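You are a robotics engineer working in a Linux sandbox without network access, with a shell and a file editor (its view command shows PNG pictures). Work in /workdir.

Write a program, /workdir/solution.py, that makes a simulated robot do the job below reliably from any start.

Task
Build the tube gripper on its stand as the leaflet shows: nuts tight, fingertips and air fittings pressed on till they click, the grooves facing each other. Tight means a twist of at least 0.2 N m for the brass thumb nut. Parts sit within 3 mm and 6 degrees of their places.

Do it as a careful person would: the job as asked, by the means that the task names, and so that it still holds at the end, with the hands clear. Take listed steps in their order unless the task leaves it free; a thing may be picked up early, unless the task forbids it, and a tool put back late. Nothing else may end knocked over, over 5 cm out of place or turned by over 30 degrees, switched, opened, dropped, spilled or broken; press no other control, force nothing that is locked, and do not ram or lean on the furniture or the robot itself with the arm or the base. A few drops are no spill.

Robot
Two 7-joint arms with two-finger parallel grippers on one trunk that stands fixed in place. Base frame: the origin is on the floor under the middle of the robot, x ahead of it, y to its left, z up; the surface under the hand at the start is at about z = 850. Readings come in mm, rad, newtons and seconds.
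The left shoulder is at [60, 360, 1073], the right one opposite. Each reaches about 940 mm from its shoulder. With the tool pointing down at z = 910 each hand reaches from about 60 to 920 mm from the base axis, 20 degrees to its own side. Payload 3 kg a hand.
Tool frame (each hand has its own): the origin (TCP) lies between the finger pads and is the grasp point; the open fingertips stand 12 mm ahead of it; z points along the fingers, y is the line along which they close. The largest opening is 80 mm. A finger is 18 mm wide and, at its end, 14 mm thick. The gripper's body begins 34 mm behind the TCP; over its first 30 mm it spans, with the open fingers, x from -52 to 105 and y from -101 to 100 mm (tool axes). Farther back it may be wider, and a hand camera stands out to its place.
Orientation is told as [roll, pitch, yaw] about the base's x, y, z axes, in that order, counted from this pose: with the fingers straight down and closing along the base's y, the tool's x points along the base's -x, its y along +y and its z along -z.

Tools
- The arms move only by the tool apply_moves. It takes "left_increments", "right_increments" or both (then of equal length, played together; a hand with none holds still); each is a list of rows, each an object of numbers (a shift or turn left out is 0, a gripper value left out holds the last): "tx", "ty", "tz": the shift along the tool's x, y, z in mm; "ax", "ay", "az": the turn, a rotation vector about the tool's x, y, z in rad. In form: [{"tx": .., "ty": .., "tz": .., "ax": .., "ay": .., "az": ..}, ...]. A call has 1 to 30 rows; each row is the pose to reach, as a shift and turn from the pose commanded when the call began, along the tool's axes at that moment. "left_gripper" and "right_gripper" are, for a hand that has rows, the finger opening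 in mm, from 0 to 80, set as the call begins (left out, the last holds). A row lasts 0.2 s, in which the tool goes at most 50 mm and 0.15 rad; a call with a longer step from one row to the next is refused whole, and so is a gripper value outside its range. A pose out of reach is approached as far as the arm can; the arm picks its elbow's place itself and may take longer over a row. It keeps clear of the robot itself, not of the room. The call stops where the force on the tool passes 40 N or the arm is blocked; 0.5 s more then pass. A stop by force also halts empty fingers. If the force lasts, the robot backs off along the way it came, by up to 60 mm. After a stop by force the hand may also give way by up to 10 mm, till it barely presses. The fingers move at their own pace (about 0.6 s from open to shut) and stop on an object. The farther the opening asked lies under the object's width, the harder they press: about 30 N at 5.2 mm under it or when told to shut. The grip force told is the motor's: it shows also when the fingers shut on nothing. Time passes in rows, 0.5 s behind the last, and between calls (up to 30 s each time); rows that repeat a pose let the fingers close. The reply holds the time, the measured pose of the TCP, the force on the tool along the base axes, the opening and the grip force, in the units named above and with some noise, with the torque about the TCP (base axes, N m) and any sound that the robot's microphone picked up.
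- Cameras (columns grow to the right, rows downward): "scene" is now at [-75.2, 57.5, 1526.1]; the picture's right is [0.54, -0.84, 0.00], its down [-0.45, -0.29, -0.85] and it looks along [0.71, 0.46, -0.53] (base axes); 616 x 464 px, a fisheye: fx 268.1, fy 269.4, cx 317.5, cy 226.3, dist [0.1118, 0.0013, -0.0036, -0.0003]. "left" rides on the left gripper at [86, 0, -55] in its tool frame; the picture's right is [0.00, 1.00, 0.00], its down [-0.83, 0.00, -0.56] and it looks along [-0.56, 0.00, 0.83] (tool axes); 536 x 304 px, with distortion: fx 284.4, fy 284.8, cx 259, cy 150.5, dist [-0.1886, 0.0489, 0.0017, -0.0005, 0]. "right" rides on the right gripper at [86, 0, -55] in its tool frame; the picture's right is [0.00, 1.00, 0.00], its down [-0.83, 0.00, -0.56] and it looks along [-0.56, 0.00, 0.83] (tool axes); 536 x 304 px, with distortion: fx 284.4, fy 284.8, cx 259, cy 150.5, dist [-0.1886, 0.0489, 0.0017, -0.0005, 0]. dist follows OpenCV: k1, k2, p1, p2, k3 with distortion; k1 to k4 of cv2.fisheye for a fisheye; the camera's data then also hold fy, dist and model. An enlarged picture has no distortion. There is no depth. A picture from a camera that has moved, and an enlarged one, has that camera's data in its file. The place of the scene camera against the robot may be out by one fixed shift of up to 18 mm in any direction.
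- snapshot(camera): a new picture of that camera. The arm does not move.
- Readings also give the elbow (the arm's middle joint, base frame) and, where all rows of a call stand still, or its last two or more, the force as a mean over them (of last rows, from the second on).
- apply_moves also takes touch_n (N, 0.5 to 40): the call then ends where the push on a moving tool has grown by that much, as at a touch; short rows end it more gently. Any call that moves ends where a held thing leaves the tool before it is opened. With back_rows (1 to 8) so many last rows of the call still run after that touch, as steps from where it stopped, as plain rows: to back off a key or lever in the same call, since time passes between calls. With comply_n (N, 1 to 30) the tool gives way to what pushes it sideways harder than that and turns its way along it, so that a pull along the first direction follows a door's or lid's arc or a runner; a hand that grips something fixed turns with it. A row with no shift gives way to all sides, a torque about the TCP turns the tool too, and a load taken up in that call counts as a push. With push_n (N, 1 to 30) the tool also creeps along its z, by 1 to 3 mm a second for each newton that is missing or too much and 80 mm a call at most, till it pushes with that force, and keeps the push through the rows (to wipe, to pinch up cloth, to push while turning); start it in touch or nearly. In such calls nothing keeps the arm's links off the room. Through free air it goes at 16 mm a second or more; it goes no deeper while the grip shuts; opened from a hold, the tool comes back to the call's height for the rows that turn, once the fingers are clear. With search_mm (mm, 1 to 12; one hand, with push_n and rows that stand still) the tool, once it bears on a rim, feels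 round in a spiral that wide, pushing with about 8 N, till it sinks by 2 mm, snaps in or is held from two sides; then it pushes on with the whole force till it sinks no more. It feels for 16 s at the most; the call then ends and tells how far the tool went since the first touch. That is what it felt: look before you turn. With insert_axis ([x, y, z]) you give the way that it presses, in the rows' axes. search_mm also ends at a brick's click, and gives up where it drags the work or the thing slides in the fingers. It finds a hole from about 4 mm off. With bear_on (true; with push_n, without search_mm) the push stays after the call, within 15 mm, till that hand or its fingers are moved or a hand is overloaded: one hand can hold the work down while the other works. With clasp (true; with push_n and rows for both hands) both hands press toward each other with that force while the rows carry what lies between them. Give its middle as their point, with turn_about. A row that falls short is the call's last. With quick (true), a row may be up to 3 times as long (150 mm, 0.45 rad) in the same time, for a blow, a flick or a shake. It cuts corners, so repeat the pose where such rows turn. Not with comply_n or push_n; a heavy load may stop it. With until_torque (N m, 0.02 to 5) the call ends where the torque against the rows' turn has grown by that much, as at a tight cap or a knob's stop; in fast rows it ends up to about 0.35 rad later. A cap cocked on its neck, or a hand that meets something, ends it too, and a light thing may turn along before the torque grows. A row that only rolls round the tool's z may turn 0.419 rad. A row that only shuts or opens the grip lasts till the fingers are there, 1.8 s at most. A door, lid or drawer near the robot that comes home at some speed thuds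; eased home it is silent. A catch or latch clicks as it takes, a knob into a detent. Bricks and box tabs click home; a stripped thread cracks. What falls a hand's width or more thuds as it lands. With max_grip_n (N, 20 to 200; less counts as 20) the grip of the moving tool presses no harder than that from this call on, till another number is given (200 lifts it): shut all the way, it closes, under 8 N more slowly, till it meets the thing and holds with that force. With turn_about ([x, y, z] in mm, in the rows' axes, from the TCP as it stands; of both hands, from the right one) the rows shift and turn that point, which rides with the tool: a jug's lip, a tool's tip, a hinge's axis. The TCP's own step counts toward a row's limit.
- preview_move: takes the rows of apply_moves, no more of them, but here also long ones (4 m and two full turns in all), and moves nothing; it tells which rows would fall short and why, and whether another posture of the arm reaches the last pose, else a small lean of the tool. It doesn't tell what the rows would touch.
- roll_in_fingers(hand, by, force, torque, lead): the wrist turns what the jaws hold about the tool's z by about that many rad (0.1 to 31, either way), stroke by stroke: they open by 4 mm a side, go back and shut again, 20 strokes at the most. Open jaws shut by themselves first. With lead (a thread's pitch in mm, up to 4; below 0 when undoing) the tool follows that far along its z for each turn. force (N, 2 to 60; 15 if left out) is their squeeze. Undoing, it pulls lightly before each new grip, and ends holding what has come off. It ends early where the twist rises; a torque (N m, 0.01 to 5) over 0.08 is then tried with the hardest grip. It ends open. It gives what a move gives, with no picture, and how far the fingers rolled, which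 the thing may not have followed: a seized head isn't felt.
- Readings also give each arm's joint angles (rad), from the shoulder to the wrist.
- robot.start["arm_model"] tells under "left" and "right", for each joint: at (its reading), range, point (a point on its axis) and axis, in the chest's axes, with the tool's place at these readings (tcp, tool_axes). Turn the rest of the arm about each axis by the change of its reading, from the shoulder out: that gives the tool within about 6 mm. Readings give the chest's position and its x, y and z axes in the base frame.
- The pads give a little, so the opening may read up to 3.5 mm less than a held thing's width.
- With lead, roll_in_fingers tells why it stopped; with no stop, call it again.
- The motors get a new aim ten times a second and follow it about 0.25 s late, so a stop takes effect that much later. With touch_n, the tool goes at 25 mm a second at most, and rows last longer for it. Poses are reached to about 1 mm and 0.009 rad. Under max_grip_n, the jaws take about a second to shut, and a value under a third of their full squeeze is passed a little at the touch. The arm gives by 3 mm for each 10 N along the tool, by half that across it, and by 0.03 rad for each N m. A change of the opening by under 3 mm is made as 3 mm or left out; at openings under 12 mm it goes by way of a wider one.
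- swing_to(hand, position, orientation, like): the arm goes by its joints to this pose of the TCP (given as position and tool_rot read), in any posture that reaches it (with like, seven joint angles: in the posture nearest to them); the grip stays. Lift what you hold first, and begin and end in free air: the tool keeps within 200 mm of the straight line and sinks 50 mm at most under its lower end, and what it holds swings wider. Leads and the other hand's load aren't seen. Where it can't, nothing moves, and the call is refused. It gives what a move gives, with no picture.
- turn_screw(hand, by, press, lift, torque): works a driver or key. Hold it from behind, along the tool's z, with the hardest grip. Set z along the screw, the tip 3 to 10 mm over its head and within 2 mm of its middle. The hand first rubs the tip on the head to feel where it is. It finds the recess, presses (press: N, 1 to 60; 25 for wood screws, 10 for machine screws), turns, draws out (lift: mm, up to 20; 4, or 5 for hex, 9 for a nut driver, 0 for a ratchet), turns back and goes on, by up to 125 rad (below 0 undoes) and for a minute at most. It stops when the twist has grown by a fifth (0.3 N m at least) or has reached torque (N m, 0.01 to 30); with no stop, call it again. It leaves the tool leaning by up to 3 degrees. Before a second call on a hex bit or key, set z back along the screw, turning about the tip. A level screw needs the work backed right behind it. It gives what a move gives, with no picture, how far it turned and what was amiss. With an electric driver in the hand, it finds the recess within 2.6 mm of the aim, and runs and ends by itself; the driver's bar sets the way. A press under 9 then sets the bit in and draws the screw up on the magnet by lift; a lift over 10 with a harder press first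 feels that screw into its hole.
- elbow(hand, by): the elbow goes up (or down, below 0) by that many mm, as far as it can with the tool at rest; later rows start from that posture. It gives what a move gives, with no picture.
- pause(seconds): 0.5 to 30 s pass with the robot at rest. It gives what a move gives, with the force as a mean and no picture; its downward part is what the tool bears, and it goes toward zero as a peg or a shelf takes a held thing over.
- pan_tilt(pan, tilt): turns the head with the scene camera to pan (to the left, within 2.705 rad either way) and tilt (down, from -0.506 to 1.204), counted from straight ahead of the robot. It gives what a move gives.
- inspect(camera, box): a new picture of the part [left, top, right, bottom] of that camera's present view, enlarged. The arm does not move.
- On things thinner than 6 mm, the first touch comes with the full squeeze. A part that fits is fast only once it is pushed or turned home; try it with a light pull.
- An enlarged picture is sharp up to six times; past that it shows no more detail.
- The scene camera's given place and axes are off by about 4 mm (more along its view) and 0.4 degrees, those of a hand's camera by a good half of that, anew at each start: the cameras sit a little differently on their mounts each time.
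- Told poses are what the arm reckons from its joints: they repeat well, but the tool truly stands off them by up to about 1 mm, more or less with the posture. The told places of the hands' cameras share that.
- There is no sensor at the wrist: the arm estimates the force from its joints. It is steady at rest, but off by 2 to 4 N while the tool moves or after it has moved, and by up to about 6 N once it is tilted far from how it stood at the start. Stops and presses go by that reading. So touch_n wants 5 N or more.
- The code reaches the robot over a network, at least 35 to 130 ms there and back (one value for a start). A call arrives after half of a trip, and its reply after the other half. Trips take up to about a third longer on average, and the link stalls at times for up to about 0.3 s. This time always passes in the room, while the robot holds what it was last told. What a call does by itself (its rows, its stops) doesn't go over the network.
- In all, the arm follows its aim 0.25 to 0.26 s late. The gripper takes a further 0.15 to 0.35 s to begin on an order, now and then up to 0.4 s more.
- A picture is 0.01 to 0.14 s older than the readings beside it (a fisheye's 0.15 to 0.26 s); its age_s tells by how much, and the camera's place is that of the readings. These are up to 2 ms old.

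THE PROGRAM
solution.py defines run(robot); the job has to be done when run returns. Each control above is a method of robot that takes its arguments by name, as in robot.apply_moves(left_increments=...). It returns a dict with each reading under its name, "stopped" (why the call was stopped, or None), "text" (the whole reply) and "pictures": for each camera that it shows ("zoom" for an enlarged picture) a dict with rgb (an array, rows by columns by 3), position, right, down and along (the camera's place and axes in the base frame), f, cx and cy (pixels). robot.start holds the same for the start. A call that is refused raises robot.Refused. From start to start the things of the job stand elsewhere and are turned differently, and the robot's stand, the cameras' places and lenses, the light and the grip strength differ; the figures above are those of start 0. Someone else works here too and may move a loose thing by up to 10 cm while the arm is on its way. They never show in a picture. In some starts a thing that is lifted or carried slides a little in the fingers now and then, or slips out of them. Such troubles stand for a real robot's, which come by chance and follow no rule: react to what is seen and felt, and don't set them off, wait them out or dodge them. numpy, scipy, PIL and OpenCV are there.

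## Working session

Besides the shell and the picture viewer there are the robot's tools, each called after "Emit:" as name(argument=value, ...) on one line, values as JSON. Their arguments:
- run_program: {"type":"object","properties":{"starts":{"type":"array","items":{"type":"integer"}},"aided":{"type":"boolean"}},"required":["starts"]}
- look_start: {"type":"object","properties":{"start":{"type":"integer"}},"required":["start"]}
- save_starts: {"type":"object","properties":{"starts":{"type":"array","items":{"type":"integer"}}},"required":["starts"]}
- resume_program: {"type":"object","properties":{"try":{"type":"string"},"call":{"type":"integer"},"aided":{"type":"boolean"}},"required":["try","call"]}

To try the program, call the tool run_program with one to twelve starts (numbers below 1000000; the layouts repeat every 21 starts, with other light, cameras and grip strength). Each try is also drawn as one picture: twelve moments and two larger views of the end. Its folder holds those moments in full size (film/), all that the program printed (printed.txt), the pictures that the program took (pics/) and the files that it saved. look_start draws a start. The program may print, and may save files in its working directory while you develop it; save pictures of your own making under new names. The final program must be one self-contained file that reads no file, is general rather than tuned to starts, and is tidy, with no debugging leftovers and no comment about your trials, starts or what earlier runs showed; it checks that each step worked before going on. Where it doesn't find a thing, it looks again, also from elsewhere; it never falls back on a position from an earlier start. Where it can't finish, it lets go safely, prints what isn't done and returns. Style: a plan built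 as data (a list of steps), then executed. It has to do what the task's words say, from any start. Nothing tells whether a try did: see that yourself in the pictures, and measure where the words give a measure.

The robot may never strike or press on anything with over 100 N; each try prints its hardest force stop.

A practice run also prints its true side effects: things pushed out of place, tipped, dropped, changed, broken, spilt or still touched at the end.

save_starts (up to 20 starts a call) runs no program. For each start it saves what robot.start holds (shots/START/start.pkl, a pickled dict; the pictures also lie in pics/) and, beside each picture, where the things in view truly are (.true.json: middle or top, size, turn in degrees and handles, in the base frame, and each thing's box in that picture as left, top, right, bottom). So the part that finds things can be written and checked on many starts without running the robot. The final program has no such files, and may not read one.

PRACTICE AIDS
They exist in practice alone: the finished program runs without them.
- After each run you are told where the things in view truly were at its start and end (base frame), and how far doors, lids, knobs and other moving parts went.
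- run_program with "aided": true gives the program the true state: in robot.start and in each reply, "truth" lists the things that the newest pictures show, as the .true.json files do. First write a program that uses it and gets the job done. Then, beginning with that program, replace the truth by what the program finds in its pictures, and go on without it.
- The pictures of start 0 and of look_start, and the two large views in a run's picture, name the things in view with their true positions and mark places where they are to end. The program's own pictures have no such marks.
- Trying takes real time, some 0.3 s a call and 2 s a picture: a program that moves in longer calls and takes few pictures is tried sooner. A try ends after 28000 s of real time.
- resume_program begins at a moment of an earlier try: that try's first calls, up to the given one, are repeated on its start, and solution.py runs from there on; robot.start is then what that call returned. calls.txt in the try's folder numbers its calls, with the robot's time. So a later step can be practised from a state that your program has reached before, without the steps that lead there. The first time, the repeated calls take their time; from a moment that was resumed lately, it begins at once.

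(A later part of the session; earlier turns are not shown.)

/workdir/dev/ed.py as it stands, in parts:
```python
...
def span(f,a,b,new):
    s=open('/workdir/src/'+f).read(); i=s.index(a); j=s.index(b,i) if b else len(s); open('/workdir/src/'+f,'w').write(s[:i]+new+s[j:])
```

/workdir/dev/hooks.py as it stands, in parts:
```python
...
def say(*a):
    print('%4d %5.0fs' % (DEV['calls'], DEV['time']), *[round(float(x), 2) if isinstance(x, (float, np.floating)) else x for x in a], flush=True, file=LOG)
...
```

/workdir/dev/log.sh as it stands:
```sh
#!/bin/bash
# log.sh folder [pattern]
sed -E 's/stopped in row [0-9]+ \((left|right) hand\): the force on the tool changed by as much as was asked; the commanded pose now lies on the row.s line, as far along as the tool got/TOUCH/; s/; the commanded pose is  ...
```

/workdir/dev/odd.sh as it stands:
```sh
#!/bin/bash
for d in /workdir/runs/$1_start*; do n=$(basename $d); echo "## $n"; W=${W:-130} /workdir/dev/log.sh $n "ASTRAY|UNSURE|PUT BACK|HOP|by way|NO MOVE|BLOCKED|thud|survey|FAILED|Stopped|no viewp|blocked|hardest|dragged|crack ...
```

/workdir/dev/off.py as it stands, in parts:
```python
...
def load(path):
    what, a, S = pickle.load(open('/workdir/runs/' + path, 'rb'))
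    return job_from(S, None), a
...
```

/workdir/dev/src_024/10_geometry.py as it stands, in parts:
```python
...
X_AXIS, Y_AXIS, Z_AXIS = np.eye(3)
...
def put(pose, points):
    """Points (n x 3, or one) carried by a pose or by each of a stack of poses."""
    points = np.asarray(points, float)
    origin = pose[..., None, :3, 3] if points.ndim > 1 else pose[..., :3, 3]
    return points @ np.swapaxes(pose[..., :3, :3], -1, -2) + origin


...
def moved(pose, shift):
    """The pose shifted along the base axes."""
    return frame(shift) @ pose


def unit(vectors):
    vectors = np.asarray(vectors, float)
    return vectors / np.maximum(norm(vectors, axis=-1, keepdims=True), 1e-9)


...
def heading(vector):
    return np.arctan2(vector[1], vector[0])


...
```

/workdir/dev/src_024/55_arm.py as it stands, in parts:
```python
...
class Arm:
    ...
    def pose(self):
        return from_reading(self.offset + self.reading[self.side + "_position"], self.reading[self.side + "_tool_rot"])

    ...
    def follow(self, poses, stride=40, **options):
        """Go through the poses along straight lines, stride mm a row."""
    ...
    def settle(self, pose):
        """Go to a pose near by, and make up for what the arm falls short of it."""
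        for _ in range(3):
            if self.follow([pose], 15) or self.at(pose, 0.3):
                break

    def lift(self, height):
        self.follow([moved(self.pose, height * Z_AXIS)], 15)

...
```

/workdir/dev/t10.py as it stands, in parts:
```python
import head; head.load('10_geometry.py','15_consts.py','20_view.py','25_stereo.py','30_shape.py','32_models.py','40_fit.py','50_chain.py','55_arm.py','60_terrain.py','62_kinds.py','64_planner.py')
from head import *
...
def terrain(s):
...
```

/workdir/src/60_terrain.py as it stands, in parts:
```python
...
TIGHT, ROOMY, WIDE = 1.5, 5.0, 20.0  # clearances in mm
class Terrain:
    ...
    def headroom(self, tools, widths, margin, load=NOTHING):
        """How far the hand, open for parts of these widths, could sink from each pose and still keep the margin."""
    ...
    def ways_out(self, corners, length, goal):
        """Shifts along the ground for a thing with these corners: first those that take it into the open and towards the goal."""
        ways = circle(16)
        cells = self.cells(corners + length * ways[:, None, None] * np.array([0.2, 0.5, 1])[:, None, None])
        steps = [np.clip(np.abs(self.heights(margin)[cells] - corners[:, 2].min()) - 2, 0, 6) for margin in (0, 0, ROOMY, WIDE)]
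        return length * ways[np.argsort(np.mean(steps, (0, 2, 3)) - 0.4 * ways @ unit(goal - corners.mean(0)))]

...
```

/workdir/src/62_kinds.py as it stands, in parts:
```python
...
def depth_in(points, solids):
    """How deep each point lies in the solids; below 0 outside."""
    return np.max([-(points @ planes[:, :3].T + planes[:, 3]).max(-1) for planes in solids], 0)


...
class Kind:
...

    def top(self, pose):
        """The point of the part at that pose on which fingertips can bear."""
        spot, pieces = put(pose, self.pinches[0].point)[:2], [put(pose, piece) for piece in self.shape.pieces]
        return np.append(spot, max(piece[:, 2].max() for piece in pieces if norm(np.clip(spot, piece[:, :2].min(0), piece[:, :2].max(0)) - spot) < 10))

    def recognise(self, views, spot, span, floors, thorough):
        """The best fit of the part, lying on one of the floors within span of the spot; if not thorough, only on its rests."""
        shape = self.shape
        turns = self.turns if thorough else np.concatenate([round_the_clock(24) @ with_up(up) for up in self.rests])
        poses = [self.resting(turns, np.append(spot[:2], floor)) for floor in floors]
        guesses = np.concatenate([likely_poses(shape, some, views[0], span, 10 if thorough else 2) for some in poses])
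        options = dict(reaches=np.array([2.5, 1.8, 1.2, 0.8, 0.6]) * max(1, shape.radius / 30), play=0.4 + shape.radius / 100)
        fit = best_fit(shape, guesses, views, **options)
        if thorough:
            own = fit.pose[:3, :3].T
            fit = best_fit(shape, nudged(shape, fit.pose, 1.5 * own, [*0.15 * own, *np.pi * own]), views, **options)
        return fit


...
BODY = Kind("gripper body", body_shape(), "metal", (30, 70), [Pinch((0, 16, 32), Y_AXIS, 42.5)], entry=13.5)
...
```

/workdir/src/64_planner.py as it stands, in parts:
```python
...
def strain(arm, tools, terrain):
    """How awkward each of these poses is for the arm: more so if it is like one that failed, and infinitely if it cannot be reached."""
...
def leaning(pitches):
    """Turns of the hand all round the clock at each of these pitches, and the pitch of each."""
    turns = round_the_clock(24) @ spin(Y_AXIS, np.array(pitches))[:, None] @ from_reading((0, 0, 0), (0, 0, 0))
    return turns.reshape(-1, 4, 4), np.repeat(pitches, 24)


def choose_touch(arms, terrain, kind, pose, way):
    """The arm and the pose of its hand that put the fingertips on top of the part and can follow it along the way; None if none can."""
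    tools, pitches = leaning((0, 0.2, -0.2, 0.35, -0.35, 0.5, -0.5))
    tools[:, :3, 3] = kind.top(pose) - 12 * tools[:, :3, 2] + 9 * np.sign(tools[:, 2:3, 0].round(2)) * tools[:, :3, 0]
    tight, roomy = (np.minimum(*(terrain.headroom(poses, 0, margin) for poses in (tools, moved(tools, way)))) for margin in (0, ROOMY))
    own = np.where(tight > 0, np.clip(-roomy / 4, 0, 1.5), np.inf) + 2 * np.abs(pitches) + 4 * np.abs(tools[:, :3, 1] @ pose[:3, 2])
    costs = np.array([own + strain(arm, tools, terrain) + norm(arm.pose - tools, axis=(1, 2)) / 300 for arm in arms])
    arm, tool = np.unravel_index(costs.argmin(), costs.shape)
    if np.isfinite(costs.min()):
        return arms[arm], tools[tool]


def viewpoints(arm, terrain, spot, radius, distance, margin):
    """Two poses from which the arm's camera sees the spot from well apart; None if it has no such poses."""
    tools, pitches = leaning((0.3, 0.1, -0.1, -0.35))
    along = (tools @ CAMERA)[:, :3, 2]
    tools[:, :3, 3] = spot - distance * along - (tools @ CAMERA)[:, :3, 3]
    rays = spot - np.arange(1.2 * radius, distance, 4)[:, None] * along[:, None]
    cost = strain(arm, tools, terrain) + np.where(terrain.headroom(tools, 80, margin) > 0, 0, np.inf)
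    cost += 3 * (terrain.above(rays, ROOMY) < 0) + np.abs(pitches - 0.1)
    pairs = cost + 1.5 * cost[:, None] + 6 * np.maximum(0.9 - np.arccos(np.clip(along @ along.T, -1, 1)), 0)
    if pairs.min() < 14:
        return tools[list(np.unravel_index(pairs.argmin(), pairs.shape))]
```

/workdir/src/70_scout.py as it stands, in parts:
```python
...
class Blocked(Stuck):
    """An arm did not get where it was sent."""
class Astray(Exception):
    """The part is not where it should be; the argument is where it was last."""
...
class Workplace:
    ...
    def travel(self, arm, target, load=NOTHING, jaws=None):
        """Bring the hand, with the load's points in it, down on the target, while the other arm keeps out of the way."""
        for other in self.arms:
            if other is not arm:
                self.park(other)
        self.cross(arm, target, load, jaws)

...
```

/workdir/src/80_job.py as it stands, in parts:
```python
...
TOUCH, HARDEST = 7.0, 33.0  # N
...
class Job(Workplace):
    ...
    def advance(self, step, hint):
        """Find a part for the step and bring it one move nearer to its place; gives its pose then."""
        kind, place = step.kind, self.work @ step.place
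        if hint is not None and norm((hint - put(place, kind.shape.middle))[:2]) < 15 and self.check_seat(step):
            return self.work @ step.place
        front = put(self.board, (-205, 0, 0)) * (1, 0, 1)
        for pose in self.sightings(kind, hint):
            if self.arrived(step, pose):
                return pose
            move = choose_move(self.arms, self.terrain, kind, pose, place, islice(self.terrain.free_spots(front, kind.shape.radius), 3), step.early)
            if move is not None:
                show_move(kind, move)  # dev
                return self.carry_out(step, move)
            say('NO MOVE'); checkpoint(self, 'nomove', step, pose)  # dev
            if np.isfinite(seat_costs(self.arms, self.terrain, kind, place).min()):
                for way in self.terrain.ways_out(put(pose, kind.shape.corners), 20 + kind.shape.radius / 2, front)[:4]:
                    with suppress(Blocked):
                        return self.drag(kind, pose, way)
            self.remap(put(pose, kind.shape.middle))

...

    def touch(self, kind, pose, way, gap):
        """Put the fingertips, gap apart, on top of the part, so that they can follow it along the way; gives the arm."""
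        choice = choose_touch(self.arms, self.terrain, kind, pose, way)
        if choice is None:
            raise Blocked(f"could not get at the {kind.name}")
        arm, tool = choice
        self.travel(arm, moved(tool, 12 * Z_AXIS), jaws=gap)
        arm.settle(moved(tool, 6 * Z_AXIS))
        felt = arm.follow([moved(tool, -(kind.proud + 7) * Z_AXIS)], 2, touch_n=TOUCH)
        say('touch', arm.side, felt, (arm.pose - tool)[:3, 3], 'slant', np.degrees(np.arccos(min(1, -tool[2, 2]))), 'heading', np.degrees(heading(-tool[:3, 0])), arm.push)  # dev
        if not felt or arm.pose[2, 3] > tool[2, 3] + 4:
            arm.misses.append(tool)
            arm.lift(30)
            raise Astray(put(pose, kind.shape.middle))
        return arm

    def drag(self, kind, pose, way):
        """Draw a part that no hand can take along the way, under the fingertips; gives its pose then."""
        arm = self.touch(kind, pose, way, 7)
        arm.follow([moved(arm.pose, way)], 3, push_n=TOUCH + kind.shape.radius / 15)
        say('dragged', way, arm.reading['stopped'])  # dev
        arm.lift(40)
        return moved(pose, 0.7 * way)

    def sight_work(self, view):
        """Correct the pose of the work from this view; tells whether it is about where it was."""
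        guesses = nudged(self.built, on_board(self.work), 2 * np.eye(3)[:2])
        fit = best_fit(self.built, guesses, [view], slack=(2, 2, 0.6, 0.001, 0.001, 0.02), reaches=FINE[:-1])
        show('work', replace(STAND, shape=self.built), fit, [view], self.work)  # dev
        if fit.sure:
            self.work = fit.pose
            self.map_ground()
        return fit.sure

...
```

```bash
cd /workdir; dev/e.sh <<'EOF'
span('62_kinds.py', '    def top(', '    def recognise(', '''    def top(self, pose):
        """The point over the middle of the part at that pose, level with its highest corner."""
        return np.append(put(pose, self.shape.middle)[:2], put(pose, self.shape.corners)[:, 2].max())

    def behind(self, pose, way):
        """The point from which fingertips can push the part at that pose along the way."""
        middle = put(pose, self.shape.middle)
        spots = middle - 0.2 * (self.top(pose) - middle) - np.outer(np.arange(self.shape.radius + 20), unit(way))
        return spots[depth_in(put(inv(pose), spots), self.shape.solids) > -19][-1]

''')
span('64_planner.py', 'def choose_touch(', 'def viewpoints(', '''def choose_touch(arms, terrain, spot, axis, way):
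    """The arm and the pose of its hand that put the fingertips on the spot, astride the axis, and can go on along the way; None if none can."""
    tools, pitches = leaning((0, 0.2, -0.2, 0.35, -0.35, 0.5, -0.5))
    tools[:, :3, 3] = spot - 12 * tools[:, :3, 2] + 9 * np.sign(tools[:, 2:3, 0].round(2)) * tools[:, :3, 0]
    tight, roomy = (np.minimum(*(terrain.headroom(poses, 0, margin) for poses in (tools, moved(tools, way)))) for margin in (0, ROOMY))
    own = np.where(tight > 0, np.clip(-roomy / 4, 0, 1.5), np.inf) + 2 * np.abs(pitches) + 4 * np.abs(tools[:, :3, 1] @ axis)
    costs = np.array([own + strain(arm, tools, terrain) + norm(arm.pose - tools, axis=(1, 2)) / 300 for arm in arms])
    arm, tool = np.unravel_index(costs.argmin(), costs.shape)
    if np.isfinite(costs.min()):
        return arms[arm], tools[tool]


''')
span('80_job.py', '    def touch(', '    def sight_work(', '''    def hover(self, kind, pose, spot, way, gap):
        """Bring the fingertips, gap apart, over a spot at the part, from which they can go on along the way; gives the arm and its pose there."""
        choice = choose_touch(self.arms, self.terrain, spot, pose[:3, 2], way)
        if choice is None:
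            raise Blocked(f"could not get at the {kind.name}")
        arm, tool = choice
        self.travel(arm, moved(tool, ((kind.top(pose) - spot)[2] + 12) * Z_AXIS), jaws=gap)
        return arm, tool

    def touch(self, kind, pose, way, gap):
        """Put the fingertips, gap apart, on top of the part, so that they can follow it along the way; gives the arm."""
        arm, tool = self.hover(kind, pose, kind.top(pose), way, gap)
        arm.settle(moved(tool, 6 * Z_AXIS))
        felt = arm.follow([moved(tool, -(kind.proud + 7) * Z_AXIS)], 2, touch_n=TOUCH)
        say('touch', arm.side, felt, (arm.pose - tool)[:3, 3], 'slant', np.degrees(np.arccos(min(1, -tool[2, 2]))), 'heading', np.degrees(heading(-tool[:3, 0])), arm.push)  # dev
        if not felt or arm.pose[2, 3] > tool[2, 3] + 4:
            arm.misses.append(tool)
            arm.lift(30)
            raise Astray(put(pose, kind.shape.middle))
        return arm

    def slide(self, kind, pose, way):
        """Slide a part that no hand can take along the way, a small one under the fingertips and a large one before them; gives its pose then."""
        if kind.shape.radius < 25:
            arm = self.touch(kind, pose, way, 7)
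            arm.follow([moved(arm.pose, way)], 3, push_n=TOUCH)
        else:
            arm, tool = self.hover(kind, pose, kind.behind(pose, way), way, 0)
            arm.follow([tool, moved(tool, way), moved(tool, 0.9 * way)], 4, touch_n=2 * TOUCH)
        say('dragged', way, arm.reading['stopped'])  # dev
        arm.lift(kind.shape.radius / 2 + 20)
        return moved(pose, 0.7 * way)

''')
sub('80_job.py', 'return self.drag(kind, pose, way)', 'return self.slide(kind, pose, way)')
EOF
python build.py; cd dev; cat > t19.py <<'EOF'
from off import *
job, (i, pose) = load('024_start14/state/0101_nomove.pkl')
front = put(job.board, (-205, 0, 0)) * (1, 0, 1)
for way in job.terrain.ways_out(put(pose, BODY.shape.corners), 63, front)[:4]:
    spot = BODY.behind(pose, way)
    c = choose_touch(job.arms, job.terrain, spot, pose[:3, 2], way); print(way, spot, c and c[1].round(2)[:3])
EOF
python t19.py; cd ..; W=220 dev/log.sh 025_start0 | sed -n 12,62p
```

```text
1869 lines
[-44.55 -44.55   0.  ] [785.15 469.59 885.88] [[ -1.     0.     0.   785.15]
 [  0.     1.     0.   469.59]
 [  0.     0.    -1.   897.88]]
[-58.2  -24.11   0.  ] [785.92 438.43 885.88] [[ -1.     0.     0.   785.92]
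 [  0.     1.     0.   438.43]
 [  0.     0.    -1.   897.88]]
[-24.11 -58.2    0.  ] [769.29 507.31 885.88] [[ -0.97  -0.26   0.   769.29]
 [ -0.26   0.97   0.   507.31]
 [  0.     0.    -1.   897.88]]
[-63.   0.   0.] [787.41 415.85 885.88] [[ -1.     0.     0.   787.41]
 [  0.     1.     0.   415.85]
 [  0.     0.    -1.   897.88]]
 89 92s likely jaw sensor [(0.8, [618.0, -86.0]), (0.69, [739.0, -147.0]), (0.36, [877.0, 156.0]), (0.34, [722.0, 468.0])]
 89 92s ===== thumb nut out from behind the stand
 100 113s examine left thumb nut 0.73 score 45 col 0.89 at [877.7 155.5 866.1] up [0. 0. 1.] low 858.1
 100 113s future cost inf
 100 113s move left rest width 25.2 tcp in part [-2.1 0. 17.6] pick [-20. 0.] put [-20. -90.] to [567. 0. 851.] up [0. 0. 1.] cpu 17 mem 170
 104 123s pregrasp thumb nut 0.63 score 31 col 0.85 at [875.2 155.6 867. ] up [0. -0. 1.] low 859.0 d [-2.42 0.12 -0.01] [0. -0.4 0.1] deg
 107 128s descent None [0.25 0.23 0.37] gap 24.6 25.2
 111 135s in hand thumb nut 0.74 score 46 col 0.85 at [566.2 -1.5 872.8] up [-0.02 -0. 1. ] low 864.7 d [-0.34 -1.44 -1.59] [0.7 -0.2 -0. ] deg
 114 140s future cost 0.17
 120 152s swung left [-0.21 -0.58 -0.07 2.3 -0.04 1.42 -0.26]
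 128 162s ===== body on the stand
 128 162s likely gripper body [(0.81, [840.0, 392.0]), (0.29, [666.0, 119.0]), (0.23, [727.0, 645.0]), (0.16, [742.0, -149.0])]
 141 184s examine left gripper body 0.82 score 546 at [839.6 391.2 889.4] up [0. 0. 1.] low 856.2
 141 184s move left final width 42.5 tcp in part [-0. 16. 34.] pick [-0. -22.] put [0. -89.] to [777. 155. 876.] up [0. 0. 1.] cpu 22 mem 170
 144 190s pregrasp gripper body 0.61 score 218 at [839.5 391.3 892.2] up [-0.01 0.02 1. ] low 857.6 d [-0.11 0.13 -0.03] [1.3 0.2 -0.4] deg
 147 196s descent None [0.18 0.04 0.36] gap 44.1 42.5
 151 202s work 0.77 score 103 at [779.5 155.9 872.9] up [-0. -0. 1.] low 859.1 d [-1.03 0.92 -0.59] [0. 0. 0.7] deg
 153 205s in hand gripper body 0.82 score 308 at [776.5 154.8 943.5] up [0.01 -0.01 1. ] low 909.1 d [0.61 -0.37 -2.81] [-1. 0.5 0.2] deg
 153 205s room 24.77
 157 210s lower TOUCH [0.57 -0.81 10.75] [2.2, -0.4, -4.3]
 158 213s search [2.27 -0.91 -1.45] | stopped in row 3 (left hand): it sank and bears again, or is held from two sides
 161 216s work 0.76 score 125 at [780.4 153.2 871.5] up [0. 0. 1.] low 857.7 d [0.85 -2.74 -1.43] [-0. -0. -0.2] deg
 161 216s seat gripper body 0.73 score 330 at [777.1 153.9 905.6] up [0.01 -0. 1. ] low 871.9 d [0.04 0.82 -0.88] [-0.5 0.1 -0.7] deg
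 161 216s ===== right finger
 161 216s likely finger [(0.78, [609.0, 423.0]), (0.78, [609.0, 423.0]), (0.66, [662.0, 145.0]), (0.39, [682.0, 102.0])]
 170 230s examine left finger 0.85 score 152 at [608.2 423.2 877.2] up [-0. 0. 1.] low 850.1
 170 230s move left final width 18 tcp in part [5. 0. 32.] pick [0. 100.] put [-0. -89.] to [793. 142. 920.] up [0. 0. 1.] cpu 28 mem 170
 173 240s pregrasp finger 0.73 score 66 at [608. 422.6 878. ] up [0. 0. 1.] low 850.9 d [-0.15 -0.52 -0. ] [0.2 -0. 0.3] deg
 178 247s descent None [-0.43 0.62 0.41] gap 17.4 18
 178 247s by way of home
 180 253s by way of home
 180 253s PUT BACK
 183 260s in hand finger 0.73 score 47 at [608.4 424. 893.1] up [0.02 0. 1. ] low 865.5 d [0.18 0.58 -1.44] [0.8 0.4 0.1] deg
 196 277s examine left finger 0.86 score 153 at [607.7 423. 876.6] up [0. 0. 1.] low 849.5
 196 277s move left final width 10 tcp in part [5. 0. 35.] pick [0. 10.] put [0. -179.] to [793. 142. 920.] up [0. 0. 1.] cpu 31 mem 170
 199 284s pregrasp finger 0.84 score 149 at [606.8 422.9 878. ] up [-0.01 -0.01 1. ] low 850.8 d [-0.92 -0.12 -0.01] [-0.3 -0.6 -0.3] deg
 204 291s descent None [-0.29 0.28 0.24] gap 9.3 10
 208 299s work 0.77 score 493 at [779.2 156.4 898.5] up [-0. -0. 1.] low 857.6 d [-1.15 3.27 -0.09] [0. 0. -0.6] deg
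 210 301s in hand finger 0.89 score 159 at [791.5 117. 976.2] up [-0. -0.01 1. ] low 949.1 d [-0.83 -0.74 -2.78] [-0.2 0.6 0.3] deg
 210 301s room 25.44
 214 307s lower None [-0.11 -0.73 -0.28] [1.3, -0.7, 2.4]
 217 310s work 0.79 score 467 at [779.1 155.6 898.7] up [0. -0. 1.] low 857.7 d [-0.11 -0.81 0.14] [-0. 0. -0.2] deg
 217 310s seat finger 0.90 score 160 at [791.9 117.2 947.4] up [0. -0. 1.] low 920.3 d [0.03 0.22 0.06] [-0.1 0.2 0.4] deg
 217 310s ===== left finger
 217 310s likely finger [(0.66, [662.0, 145.0]), (0.39, [682.0, 102.0]), (0.33, [806.0, 648.0]), (0.29, [976.0, 132.0])]
 227 326s examine left finger 0.85 score 152 at [659.7 144.4 884.3] up [-0. -0. 1.] low 857.2
 227 326s move left final width 18 tcp in part [5. 0. 32.] pick [-0. -59.] put [-0. -90.] to [792. 167. 920.] up [-0. 0. 1.] cpu 36 mem 170
 230 334s pregrasp finger 0.71 score 101 at [659.6 144.9 886.1] up [-0. 0. 1.] low 859.1 d [-0.12 0.49 -0. ] [-0.1 0.3 0.1] deg
 234 340s descent None [0.04 -0.11 0.33] gap 17.4 18
 235 341s ASTRAY (array([671.52, 125.86, 954.66]),)
 245 352s examine left finger 0.87 score 160 at [673.3 119.5 891.1] up [-0.27 0. 0.96] low 857.6
```

Emit:
run_program(starts=[14,2,4,6,18,19])

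```text
start 14: the program ran to its end; ended at 1473 s after 992 calls; force stops 0; side effects: none; picture: runs/026_start14/film.png
truly, at the start (base frame, mm): service stand middle [624.0, 158.0, 873.0], turned -89.0 degrees; gripper body middle [731.0, 416.0, 891.0], turned -88.0 degrees; gripper finger middle [472.0, 336.0, 877.0], turned -96.0 degrees; jaw sensor middle [527.0, 175.0, 879.0], turned 156.0 degrees; gripper finger middle [557.0, 409.0, 885.0], turned -55.0 degrees; jaw sensor middle [527.0, -54.0, 879.0], turned -128.0 degrees; grooved fingertip middle [763.0, 2.0, 860.0], turned 62.0 degrees; brass thumb nut middle [710.0, 260.0, 866.0], turned -98.0 degrees; air fitting middle [521.0, 30.0, 865.0], turned 57.0 degrees; grooved fingertip middle [728.0, -52.0, 869.0], turned -176.0 degrees; brass thumb nut middle [696.0, -126.0, 866.0], turned 9.0 degrees; air fitting middle [596.0, -140.0, 865.0], turned 130.0 degrees; blank tube middle [521.0, 626.0, 905.0], turned -90.0 degrees; gripper kit board middle [616.0, 158.0, 860.0], turned -89.0 degrees; sample tube middle [521.0, 678.0, 905.0], turned -90.0 degrees; glass test tube middle [547.0, 677.0, 905.0], turned -90.0 degrees
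truly, at the end (base frame, mm): service stand middle [624.0, 159.0, 873.0], turned -89.0 degrees; gripper body middle [619.0, 159.0, 908.0], turned -90.0 degrees; gripper finger middle [635.0, 198.0, 949.0], turned 91.0 degrees; jaw sensor middle [594.0, 105.0, 900.0], turned 170.0 degrees; gripper finger middle [636.0, 120.0, 949.0], turned -89.0 degrees; jaw sensor middle [593.0, 213.0, 900.0], turned -77.0 degrees; grooved fingertip middle [636.0, 173.0, 975.0], turned 90.0 degrees; brass thumb nut middle [636.0, 101.0, 939.0], turned -171.0 degrees; air fitting middle [594.0, 141.0, 898.0], turned -138.0 degrees; grooved fingertip middle [636.0, 146.0, 975.0], turned -90.0 degrees; brass thumb nut middle [635.0, 217.0, 939.0], turned -9.0 degrees; air fitting middle [593.0, 177.0, 898.0], turned -118.0 degrees; blank tube middle [521.0, 626.0, 905.0], turned -90.0 degrees; sample tube middle [521.0, 678.0, 905.0], turned -90.0 degrees; glass test tube middle [547.0, 677.0, 905.0], turned -90.0 degrees; cream tube rack middle [535.0, 690.0, 881.0], turned -90.0 degrees
The gripper is built.

start 2: the program ran to its end; ended at 1519 s after 950 calls; force stops 0; side effects: none; picture: runs/026_start2/film.png
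truly, at the start (base frame, mm): service stand middle [676.0, 143.0, 873.0], turned -93.0 degrees; gripper body middle [747.0, 385.0, 891.0], turned 73.0 degrees; gripper finger middle [607.0, 344.0, 885.0], turned 59.0 degrees; jaw sensor middle [547.0, 27.0, 879.0], turned -43.0 degrees; gripper finger middle [593.0, 281.0, 885.0], turned -31.0 degrees; jaw sensor middle [621.0, -252.0, 871.0], turned 56.0 degrees; grooved fingertip middle [684.0, -13.0, 869.0], turned 35.0 degrees; brass thumb nut middle [769.0, -47.0, 866.0], turned 77.0 degrees; air fitting middle [558.0, 109.0, 865.0], turned 161.0 degrees; grooved fingertip middle [641.0, -105.0, 869.0], turned 54.0 degrees; brass thumb nut middle [787.0, 146.0, 866.0], turned 4.0 degrees; air fitting middle [577.0, -174.0, 857.0], turned -107.0 degrees; blank tube middle [571.0, 576.0, 905.0], turned -90.0 degrees; gripper kit board middle [668.0, 143.0, 860.0], turned -93.0 degrees; sample tube middle [571.0, 628.0, 905.0], turned -90.0 degrees; glass test tube middle [597.0, 627.0, 905.0], turned -90.0 degrees
truly, at the end (base frame, mm): service stand middle [677.0, 142.0, 873.0], turned -93.0 degrees; gripper body middle [673.0, 143.0, 908.0], turned -93.0 degrees; gripper finger middle [687.0, 103.0, 949.0], turned -94.0 degrees; jaw sensor middle [644.0, 91.0, 900.0], turned -75.0 degrees; gripper finger middle [691.0, 181.0, 949.0], turned 88.0 degrees; jaw sensor middle [418.0, 469.0, 872.0], turned 114.0 degrees; grooved fingertip middle [689.0, 129.0, 975.0], turned -94.0 degrees; brass thumb nut middle [686.0, 84.0, 940.0], turned 13.0 degrees; air fitting middle [648.0, 162.0, 898.0], turned -160.0 degrees; grooved fingertip middle [690.0, 155.0, 975.0], turned 87.0 degrees; brass thumb nut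 middle [692.0, 200.0, 939.0], turned 133.0 degrees; air fitting middle [646.0, 127.0, 898.0], turned -83.0 degrees; blank tube middle [571.0, 576.0, 905.0], turned -90.0 degrees; sample tube middle [571.0, 628.0, 905.0], turned -90.0 degrees; glass test tube middle [597.0, 627.0, 905.0], turned -90.0 degrees; cream tube rack middle [585.0, 640.0, 881.0], turned -90.0 degrees
FAILED left jaw sensor found no clear way for the arm
The gripper is built.

start 4: the program ran to its end; ended at 1512 s after 1016 calls; force stops 0; side effects: none; picture: runs/026_start4/film.png
truly, at the start (base frame, mm): service stand middle [604.0, 52.0, 873.0], turned -91.0 degrees; gripper body middle [648.0, 242.0, 891.0], turned 69.0 degrees; gripper finger middle [528.0, 440.0, 877.0], turned 4.0 degrees; jaw sensor middle [517.0, 87.0, 879.0], turned -5.0 degrees; gripper finger middle [476.0, -67.0, 885.0], turned -78.0 degrees; jaw sensor middle [488.0, -163.0, 879.0], turned -118.0 degrees; grooved fingertip middle [638.0, -228.0, 869.0], turned 60.0 degrees; brass thumb nut middle [686.0, -215.0, 866.0], turned 178.0 degrees; air fitting middle [499.0, 43.0, 865.0], turned 72.0 degrees; grooved fingertip middle [642.0, -109.0, 869.0], turned 82.0 degrees; brass thumb nut middle [769.0, -215.0, 858.0], turned -44.0 degrees; air fitting middle [523.0, -329.0, 857.0], turned 92.0 degrees; gripper kit board middle [596.0, 52.0, 860.0], turned -91.0 degrees; gripper leaflet middle [887.0, 111.0, 983.0], turned -87.0 degrees; blank tube middle [521.0, 526.0, 905.0], turned -90.0 degrees; lab beaker middle [680.0, 540.0, 897.0], turned -70.0 degrees
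truly, at the end (base frame, mm): service stand middle [604.0, 52.0, 873.0], turned -90.0 degrees; gripper body middle [600.0, 53.0, 908.0], turned -91.0 degrees; gripper finger middle [616.0, 92.0, 949.0], turned 90.0 degrees; jaw sensor middle [574.0, 107.0, 900.0], turned -56.0 degrees; gripper finger middle [615.0, 14.0, 949.0], turned -90.0 degrees; jaw sensor middle [573.0, -1.0, 900.0], turned -150.0 degrees; grooved fingertip middle [616.0, 66.0, 975.0], turned 89.0 degrees; brass thumb nut middle [615.0, -5.0, 939.0], turned -174.0 degrees; air fitting middle [574.0, 35.0, 898.0], turned 158.0 degrees; grooved fingertip middle [615.0, 39.0, 975.0], turned -91.0 degrees; brass thumb nut middle [617.0, 111.0, 939.0], turned -36.0 degrees; air fitting middle [574.0, 71.0, 898.0], turned 55.0 degrees; blank tube middle [521.0, 526.0, 905.0], turned -90.0 degrees; cream tube rack middle [535.0, 590.0, 881.0], turned -90.0 degrees; lab beaker middle [680.0, 540.0, 897.0], turned -70.0 degrees
The gripper is built.

start 6: the program ran to its end; ended at 1776 s after 1167 calls; force stops 0; side effects: none; picture: runs/026_start6/film.png
truly, at the start (base frame, mm): service stand middle [668.0, -40.0, 873.0], turned -90.0 degrees; gripper body middle [729.0, 152.0, 891.0], turned -70.0 degrees; gripper finger middle [513.0, 227.0, 877.0], turned 77.0 degrees; jaw sensor middle [553.0, -1.0, 879.0], turned 167.0 degrees; gripper finger middle [600.0, 332.0, 877.0], turned 33.0 degrees; jaw sensor middle [593.0, -348.0, 879.0], turned 40.0 degrees; grooved fingertip middle [816.0, -73.0, 861.0], turned 108.0 degrees; brass thumb nut middle [831.0, -290.0, 858.0], turned 116.0 degrees; air fitting middle [510.0, 139.0, 857.0], turned 6.0 degrees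; grooved fingertip middle [771.0, 13.0, 869.0], turned 99.0 degrees; brass thumb nut middle [679.0, -281.0, 866.0], turned 83.0 degrees; air fitting middle [565.0, -154.0, 865.0], turned 92.0 degrees; blank tube middle [571.0, 426.0, 905.0], turned -90.0 degrees; gripper kit board middle [660.0, -40.0, 860.0], turned -90.0 degrees; sample tube middle [571.0, 478.0, 905.0], turned -90.0 degrees; glass test tube middle [597.0, 477.0, 905.0], turned -90.0 degrees
truly, at the end (base frame, mm): service stand middle [669.0, -39.0, 873.0], turned -90.0 degrees; gripper body middle [666.0, -39.0, 908.0], turned -90.0 degrees; gripper finger middle [681.0, -78.0, 949.0], turned -90.0 degrees; jaw sensor middle [640.0, 14.0, 900.0], turned 152.0 degrees; gripper finger middle [682.0, 0.0, 949.0], turned 92.0 degrees; jaw sensor middle [640.0, -93.0, 900.0], turned 168.0 degrees; grooved fingertip middle [682.0, -25.0, 975.0], turned 90.0 degrees; brass thumb nut middle [681.0, 19.0, 939.0], turned 120.0 degrees; air fitting middle [640.0, -57.0, 898.0], turned 179.0 degrees; grooved fingertip middle [681.0, -52.0, 975.0], turned -90.0 degrees; brass thumb nut middle [682.0, -97.0, 939.0], turned 81.0 degrees; air fitting middle [640.0, -21.0, 898.0], turned 46.0 degrees; sample tube middle [571.0, 478.0, 905.0], turned -90.0 degrees; blank tube middle [571.0, 426.0, 905.0], turned -90.0 degrees; glass test tube middle [597.0, 477.0, 905.0], turned -90.0 degrees; cream tube rack middle [585.0, 490.0, 881.0], turned -90.0 degrees
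The gripper is built.

start 18: the program ran to its end; ended at 1625 s after 1099 calls; force stops 0; side effects: none; picture: runs/026_start18/film.png
truly, at the start (base frame, mm): service stand middle [652.0, 188.0, 873.0], turned -90.0 degrees; gripper body middle [707.0, 436.0, 891.0], turned -123.0 degrees; gripper finger middle [557.0, 463.0, 885.0], turned -5.0 degrees; jaw sensor middle [610.0, -88.0, 879.0], turned -114.0 degrees; gripper finger middle [541.0, 155.0, 885.0], turned 127.0 degrees; jaw sensor middle [565.0, 85.0, 879.0], turned 155.0 degrees; grooved fingertip middle [643.0, -6.0, 869.0], turned -92.0 degrees; brass thumb nut middle [742.0, 177.0, 866.0], turned -174.0 degrees; air fitting middle [508.0, 5.0, 857.0], turned 161.0 degrees; grooved fingertip middle [800.0, 216.0, 861.0], turned 69.0 degrees; brass thumb nut middle [777.0, -2.0, 861.0], turned -53.0 degrees; air fitting middle [553.0, 288.0, 865.0], turned 8.0 degrees; gripper kit board middle [644.0, 188.0, 860.0], turned -90.0 degrees; blank tube middle [571.0, 626.0, 905.0], turned -90.0 degrees; sample tube middle [571.0, 678.0, 905.0], turned -90.0 degrees
truly, at the end (base frame, mm): service stand middle [652.0, 187.0, 873.0], turned -90.0 degrees; gripper body middle [648.0, 188.0, 908.0], turned -90.0 degrees; gripper finger middle [665.0, 226.0, 949.0], turned 90.0 degrees; jaw sensor middle [622.0, 134.0, 900.0], turned -74.0 degrees; gripper finger middle [664.0, 148.0, 949.0], turned -91.0 degrees; jaw sensor middle [623.0, 242.0, 900.0], turned -179.0 degrees; grooved fingertip middle [665.0, 201.0, 975.0], turned 90.0 degrees; brass thumb nut middle [665.0, 246.0, 939.0], turned -74.0 degrees; air fitting middle [622.0, 170.0, 898.0], turned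 -32.0 degrees; grooved fingertip middle [664.0, 174.0, 975.0], turned -91.0 degrees; brass thumb nut middle [664.0, 130.0, 939.0], turned 58.0 degrees; air fitting middle [622.0, 206.0, 898.0], turned -118.0 degrees; blank tube middle [571.0, 626.0, 905.0], turned -90.0 degrees; sample tube middle [571.0, 678.0, 905.0], turned -90.0 degrees; glass test tube middle [597.0, 677.0, 905.0], turned -90.0 degrees; cream tube rack middle [585.0, 690.0, 881.0], turned -90.0 degrees
The gripper is built.

start 19: the program ran to its end; ended at 1661 s after 1128 calls; force stops 0; side effects: none; picture: runs/026_start19/film.png
truly, at the start (base frame, mm): service stand middle [618.0, 160.0, 873.0], turned -90.0 degrees; gripper body middle [609.0, 357.0, 891.0], turned 65.0 degrees; gripper finger middle [638.0, 532.0, 877.0], turned 21.0 degrees; jaw sensor middle [577.0, -198.0, 871.0], turned 51.0 degrees; gripper finger middle [508.0, 86.0, 885.0], turned -103.0 degrees; jaw sensor middle [584.0, -18.0, 879.0], turned 78.0 degrees; grooved fingertip middle [766.0, 167.0, 861.0], turned 105.0 degrees; brass thumb nut middle [760.0, -9.0, 858.0], turned -34.0 degrees; air fitting middle [512.0, -100.0, 865.0], turned 27.0 degrees; grooved fingertip middle [690.0, -100.0, 869.0], turned 25.0 degrees; brass thumb nut middle [777.0, -101.0, 858.0], turned 25.0 degrees; air fitting middle [534.0, 220.0, 865.0], turned -57.0 degrees; gripper kit board middle [610.0, 160.0, 860.0], turned -90.0 degrees; gripper leaflet middle [903.0, 239.0, 983.0], turned -90.0 degrees
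truly, at the end (base frame, mm): service stand middle [618.0, 160.0, 873.0], turned -90.0 degrees; gripper body middle [614.0, 160.0, 908.0], turned -90.0 degrees; gripper finger middle [631.0, 199.0, 949.0], turned 91.0 degrees; jaw sensor middle [589.0, 106.0, 900.0], turned 111.0 degrees; gripper finger middle [630.0, 121.0, 949.0], turned -90.0 degrees; jaw sensor middle [589.0, 214.0, 900.0], turned 23.0 degrees; grooved fingertip middle [630.0, 146.0, 975.0], turned -89.0 degrees; brass thumb nut middle [630.0, 102.0, 939.0], turned -17.0 degrees; air fitting middle [588.0, 178.0, 898.0], turned 99.0 degrees; grooved fingertip middle [631.0, 174.0, 975.0], turned 90.0 degrees; brass thumb nut middle [631.0, 218.0, 939.0], turned 36.0 degrees; air fitting middle [588.0, 142.0, 898.0], turned -175.0 degrees; sample tube middle [521.0, 678.0, 905.0], turned -90.0 degrees; cream tube rack middle [535.0, 690.0, 881.0], turned -90.0 degrees; lab beaker middle [680.0, 640.0, 897.0], turned -70.0 degrees
The gripper is built.
```

```bash
cd /workdir; N=30 W=130 dev/odd.sh 026; W=200 dev/log.sh 026_start2 | tail -22
```

```text
## 026_start14
 119 131s examine left thumb nut 0.30 score -14 col 0.02 at [729.5 49. 865.3] up [0.9 -0.01 -0.44] low 850.4 UNSURE
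 170 194s NO MOVE
 174 209s dragged [-58.4 -24.19 0. ] None
 733 1060s in hand fingertip 0.51 score 11 at [638.3 174.4 997.8] up [0.01 -0. 1. ] low 986.6 d [0.67 0.74 -0.8 ] [0.5 -0. -0.2] d
 773 1113s in hand air fitting 0.46 score 5 col 0.79 at [410.5 0.6 874.1] up [-1. 0. 0.] low 867.1 d [-0.28 0.75 1.08] [0.2 0. -0.
## 026_start18
 128 145s HOP None [142.78 -147.17 33.28] [0.15 -0. -1.54] [0.12 1.16 0.45 0.1 -0.53 1.94 -1.15] [-0.08 0.2 -0.02 1.77 0.02 1.27 0
 128 145s by way of home
 131 148s HOP None [373.7 -197.63 -81.02] [0.05 -0.09 -1.27] [0.11 1.15 0.49 0.11 -0.56 1.95 -1.14] [-0.2 -0.58 -0.07 2.3 -0.04 1.
 131 148s by way of home
 131 148s BLOCKED
 132 150s HOP None [124.64 -199.16 38.12] [0.04 -0. -0.48] [0.1 1.16 0.61 0.1 -0.68 1.96 -1.13] [-0.13 0.24 -0.04 1.71 -0.08 1.25 
 132 150s by way of home
 135 153s HOP None [371. -193.83 -75.92] [0.05 -0.09 -1.25] [0.1 1.15 0.68 0.11 -0.75 1.97 -1.12] [-0.2 -0.58 -0.07 2.3 -0.04 1.42
 135 153s by way of home
 135 153s BLOCKED
 137 156s HOP None [95.93 -99.42 44.68] [0.25 -0.01 -2.49] [0.08 1.15 0.79 0.12 -0.85 1.97 -1.06] [-0.05 0.27 -0.01 1.68 0.1 1.22 
 137 156s by way of home
 140 158s HOP None [367.6 -189.93 -70.92] [0.05 -0.09 -1.19] [0.08 1.15 0.88 0.11 -0.93 1.99 -1.05] [-0.2 -0.58 -0.07 2.3 -0.04 1.
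 140 158s by way of home
 140 158s BLOCKED
 141 160s HOP None [64.45 -204.7 47.72] [-0.07 0. 0.63] [0.07 1.15 0.98 0.11 -1.03 1.99 -1.06] [-0.14 0.37 -0.04 1.55 -0.08 1.18 -
 141 160s by way of home
 143 162s HOP None [365.4 -184.33 -65.82] [0.04 -0.1 -1.19] [0.07 1.15 1.05 0.1 -1.1 2. -1.06] [-0.2 -0.58 -0.07 2.3 -0.04 1.42 -0
 143 162s by way of home
 143 162s BLOCKED
 144 164s HOP None [22.2 -157.65 53.43] [-0.18 0.02 1.62] [0.04 1.15 1.14 0.13 -1.18 2.01 -1.11] [-0.1 0.45 -0.02 1.45 -0. 1.15 -3
 144 164s by way of home
 146 166s HOP None [364.4 -177.63 -61.02] [0.04 -0.1 -1.24] [0.05 1.14 1.14 0.12 -1.18 2.02 -1.11] [-0.2 -0.58 -0.07 2.3 -0.04 1.4
 146 166s by way of home
 146 166s BLOCKED
 147 168s HOP None [204.19 -174.86 98.36] [-0.14 -0.42 -0.96] [0.05 1.15 1.23 0.11 -1.26 2.02 -1.1 ] [-0.17 -0.14 -0.06 2.41 0.28 
 147 168s by way of home
 148 169s HOP None [362.5 -175.83 -59.82] [0.04 -0.1 -1.23] [0.05 1.15 1.22 0.1 -1.26 2.03 -1.11] [-0.2 -0.58 -0.07 2.3 -0.04 1.42
 148 169s by way of home
 148 169s BLOCKED
## 026_start19
 179 222s NO MOVE
 306 421s ASTRAY (array([705.13, 36.24, 957.43]),)
 320 445s examine left thumb nut 0.30 score -14 col 0.76 at [718.8 23.6 866.6] up [0.51 0.04 0.86] low 856.1 UNSURE
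 797 1137s ASTRAY (array([677.35, -26.71, 925.44]),)
 811 1161s examine right fingertip 0.06 score -60 col 0.05 at [679.5 -36. 867.9] up [-0.18 0.71 -0.68] low 851.6 UNSURE
## 026_start2
 175 233s in hand finger 0.51 score 16 at [684.9 103.2 979. ] up [0.01 0. 1. ] low 951.8 d [0.11 -0.02 0.05] [-0.6 -0.4 0. ] deg U
 185 249s in hand finger 0.53 score 19 at [684.9 104.1 979.5] up [0.01 -0. 1. ] low 952.1 d [0.32 -0.14 0.3 ] [-0.9 0.4 -0.1] deg 
 193 264s seat finger 0.29 score -19 at [685.1 103.1 948.5] up [-0.03 0.01 1. ] low 920.7 d [-0. 0.05 -0.51] [1.5 -0.6 -0. ] deg U
 193 264s ASTRAY (array([685.03, 100.09, 947.87]),)
 196 270s seat finger 0.23 score -55 at [686.2 103.6 950.7] up [0.01 -0.03 1. ] low 923.3 d [-0.02 0.03 1.91] [-0.4 1.5 -0.5] deg 
 198 275s seat finger 0.18 score -58 at [683.5 103.3 946.5] up [-0.02 -0.02 1. ] low 918.8 d [-0.05 0.1 -2.14] [1.1 1. -1.3] deg U
 941 1490s PUT BACK
 941 1490s by way of home
 944 1498s by way of home
 944 1498s BLOCKED
 944 1498s FAILED left jaw sensor found no clear way for the arm
FAILED left jaw sensor found no clear way for the arm
## 026_start4
 137 167s ASTRAY (array([632.81, 247.32, 930. ]),)
 163 206s in hand gripper body 0.37 score -22 at [598.7 52.6 934.5] up [-0.01 -0. 1. ] low 901.0 d [-0.16 0.12 -4.74] [0.5 0. 0.2]
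 174 223s in hand gripper body 0.53 score 94 at [598.9 53.2 933.5] up [-0.01 -0.01 1. ] low 899.8 d [-0.06 -0.01 -5.61] [0.4 1. 0.
 185 238s in hand gripper body 0.38 score -15 col 0.88 at [600.1 53.6 935.3] up [-0.01 -0.01 1. ] low 900.9 d [0.3 0.37 -4.5 ] [1.
 188 247s PUT BACK
 193 256s in hand gripper body 0.45 score 37 at [649.4 242.1 902.1] up [-0.01 -0.01 1. ] low 867.9 d [0.23 -0.23 -5.13] [-1.1 -0.6
## 026_start6
 316 466s nut thumb nut 0.51 score 15 at [681.2 -98.9 944.5] up [0. 0. 1.] low 936.5 d [0.52 0.66 -1.29] [-0.1 -0.1 0. ] deg UNSUR
 317 468s ASTRAY (array([681.64, -98.31, 938.22]),)
 792 1194s NO MOVE
 799 1211s dragged [-19.56 19.56 0. ] None
 810 1224s NO MOVE
 815 1238s dragged [-10.58 25.55 0. ] None
 826 1252s NO MOVE
 831 1266s dragged [0. 27.66 0. ] None
 842 1279s examine right air fitting 0.39 score -1 col 0.01 at [547.8 -150. 870.6] up [0.48 -0.1 0.87] low 856.9 UNSURE
 931 1377s survey [660.2 -38.23 859. ] 0.13 107811
1041 1574s ASTRAY (array([593.27, -347.97, 927.64]),)
1051 1585s examine right jaw sensor 0.40 score 0 col 0.65 at [585.9 -367.6 863.8] up [1. -0.01 -0.09] low 855.6 UNSURE
 907 1427s pregrasp jaw sensor 0.63 score 27 col 0.72 at [619.1 -249.4 872.6] up [-0.01 0.01 1. ] low 851.0 d [-1.97 1.4 -0. ] [-0. 0.2 0.4] deg
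 912 1434s descent None [-0.08 -0.57 -0.41] gap 12.1 13.7
 917 1446s work 0.70 score 350 at [675.7 143.1 923. ] up [0. 0. 1.] low 859.5 d [-0.82 -0.49 0.12] [-0.1 -0. -0.3] deg
 919 1448s in hand jaw sensor 0.81 score 39 at [650. 198.6 926.6] up [0.17 -0.01 0.98] low 904.5 d [0.15 0.02 0.82] [-1. -10. -0.] deg
 919 1448s room 5.41
 923 1453s lower TOUCH [0.34 -0.15 7.49] [-1.1, 0.0, 0.1]
 924 1461s search [-1.26 0.85 2.69] | stopped in row 3 (left hand): it sank and bears again, or is held from two sides
 928 1467s work 0.70 score 316 at [676.1 143.5 922.2] up [-0. -0. 1.] low 858.7 d [0.39 0.39 -0.86] [0.1 0.1 0.3] deg
 930 1469s in hand jaw sensor 0.77 score 46 col 0.66 at [649.7 199. 924.9] up [0.06 0.01 1. ] low 903.1 d [0.28 -0.04 0.56] [0.2 -3.2 -0. ] deg
 930 1469s room 5.53
 934 1475s lower TOUCH [-0.02 0.78 8.99] [-0.5, 0.4, 1.2]
 935 1482s search [-1.72 0.58 3.79] | stopped in row 3 (left hand): it sank and bears again, or is held from two sides
 939 1488s work 0.74 score 348 at [676.4 143.5 922.1] up [-0. 0. 1.] low 858.7 d [0.21 0.03 -0.08] [-0. -0. 0.1] deg
 941 1490s in hand jaw sensor 0.74 score 41 col 0.86 at [649.4 198.4 945.6] up [0.06 -0. 1. ] low 923.9 d [0.02 0.02 0.19] [-0.1 -3.2 -0. ] deg
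 941 1490s room -16.64
 941 1490s PUT BACK
 941 1490s by way of home
 944 1498s by way of home
 944 1498s BLOCKED
 944 1498s FAILED left jaw sensor found no clear way for the arm
FAILED left jaw sensor found no clear way for the arm
The gripper is built.
```

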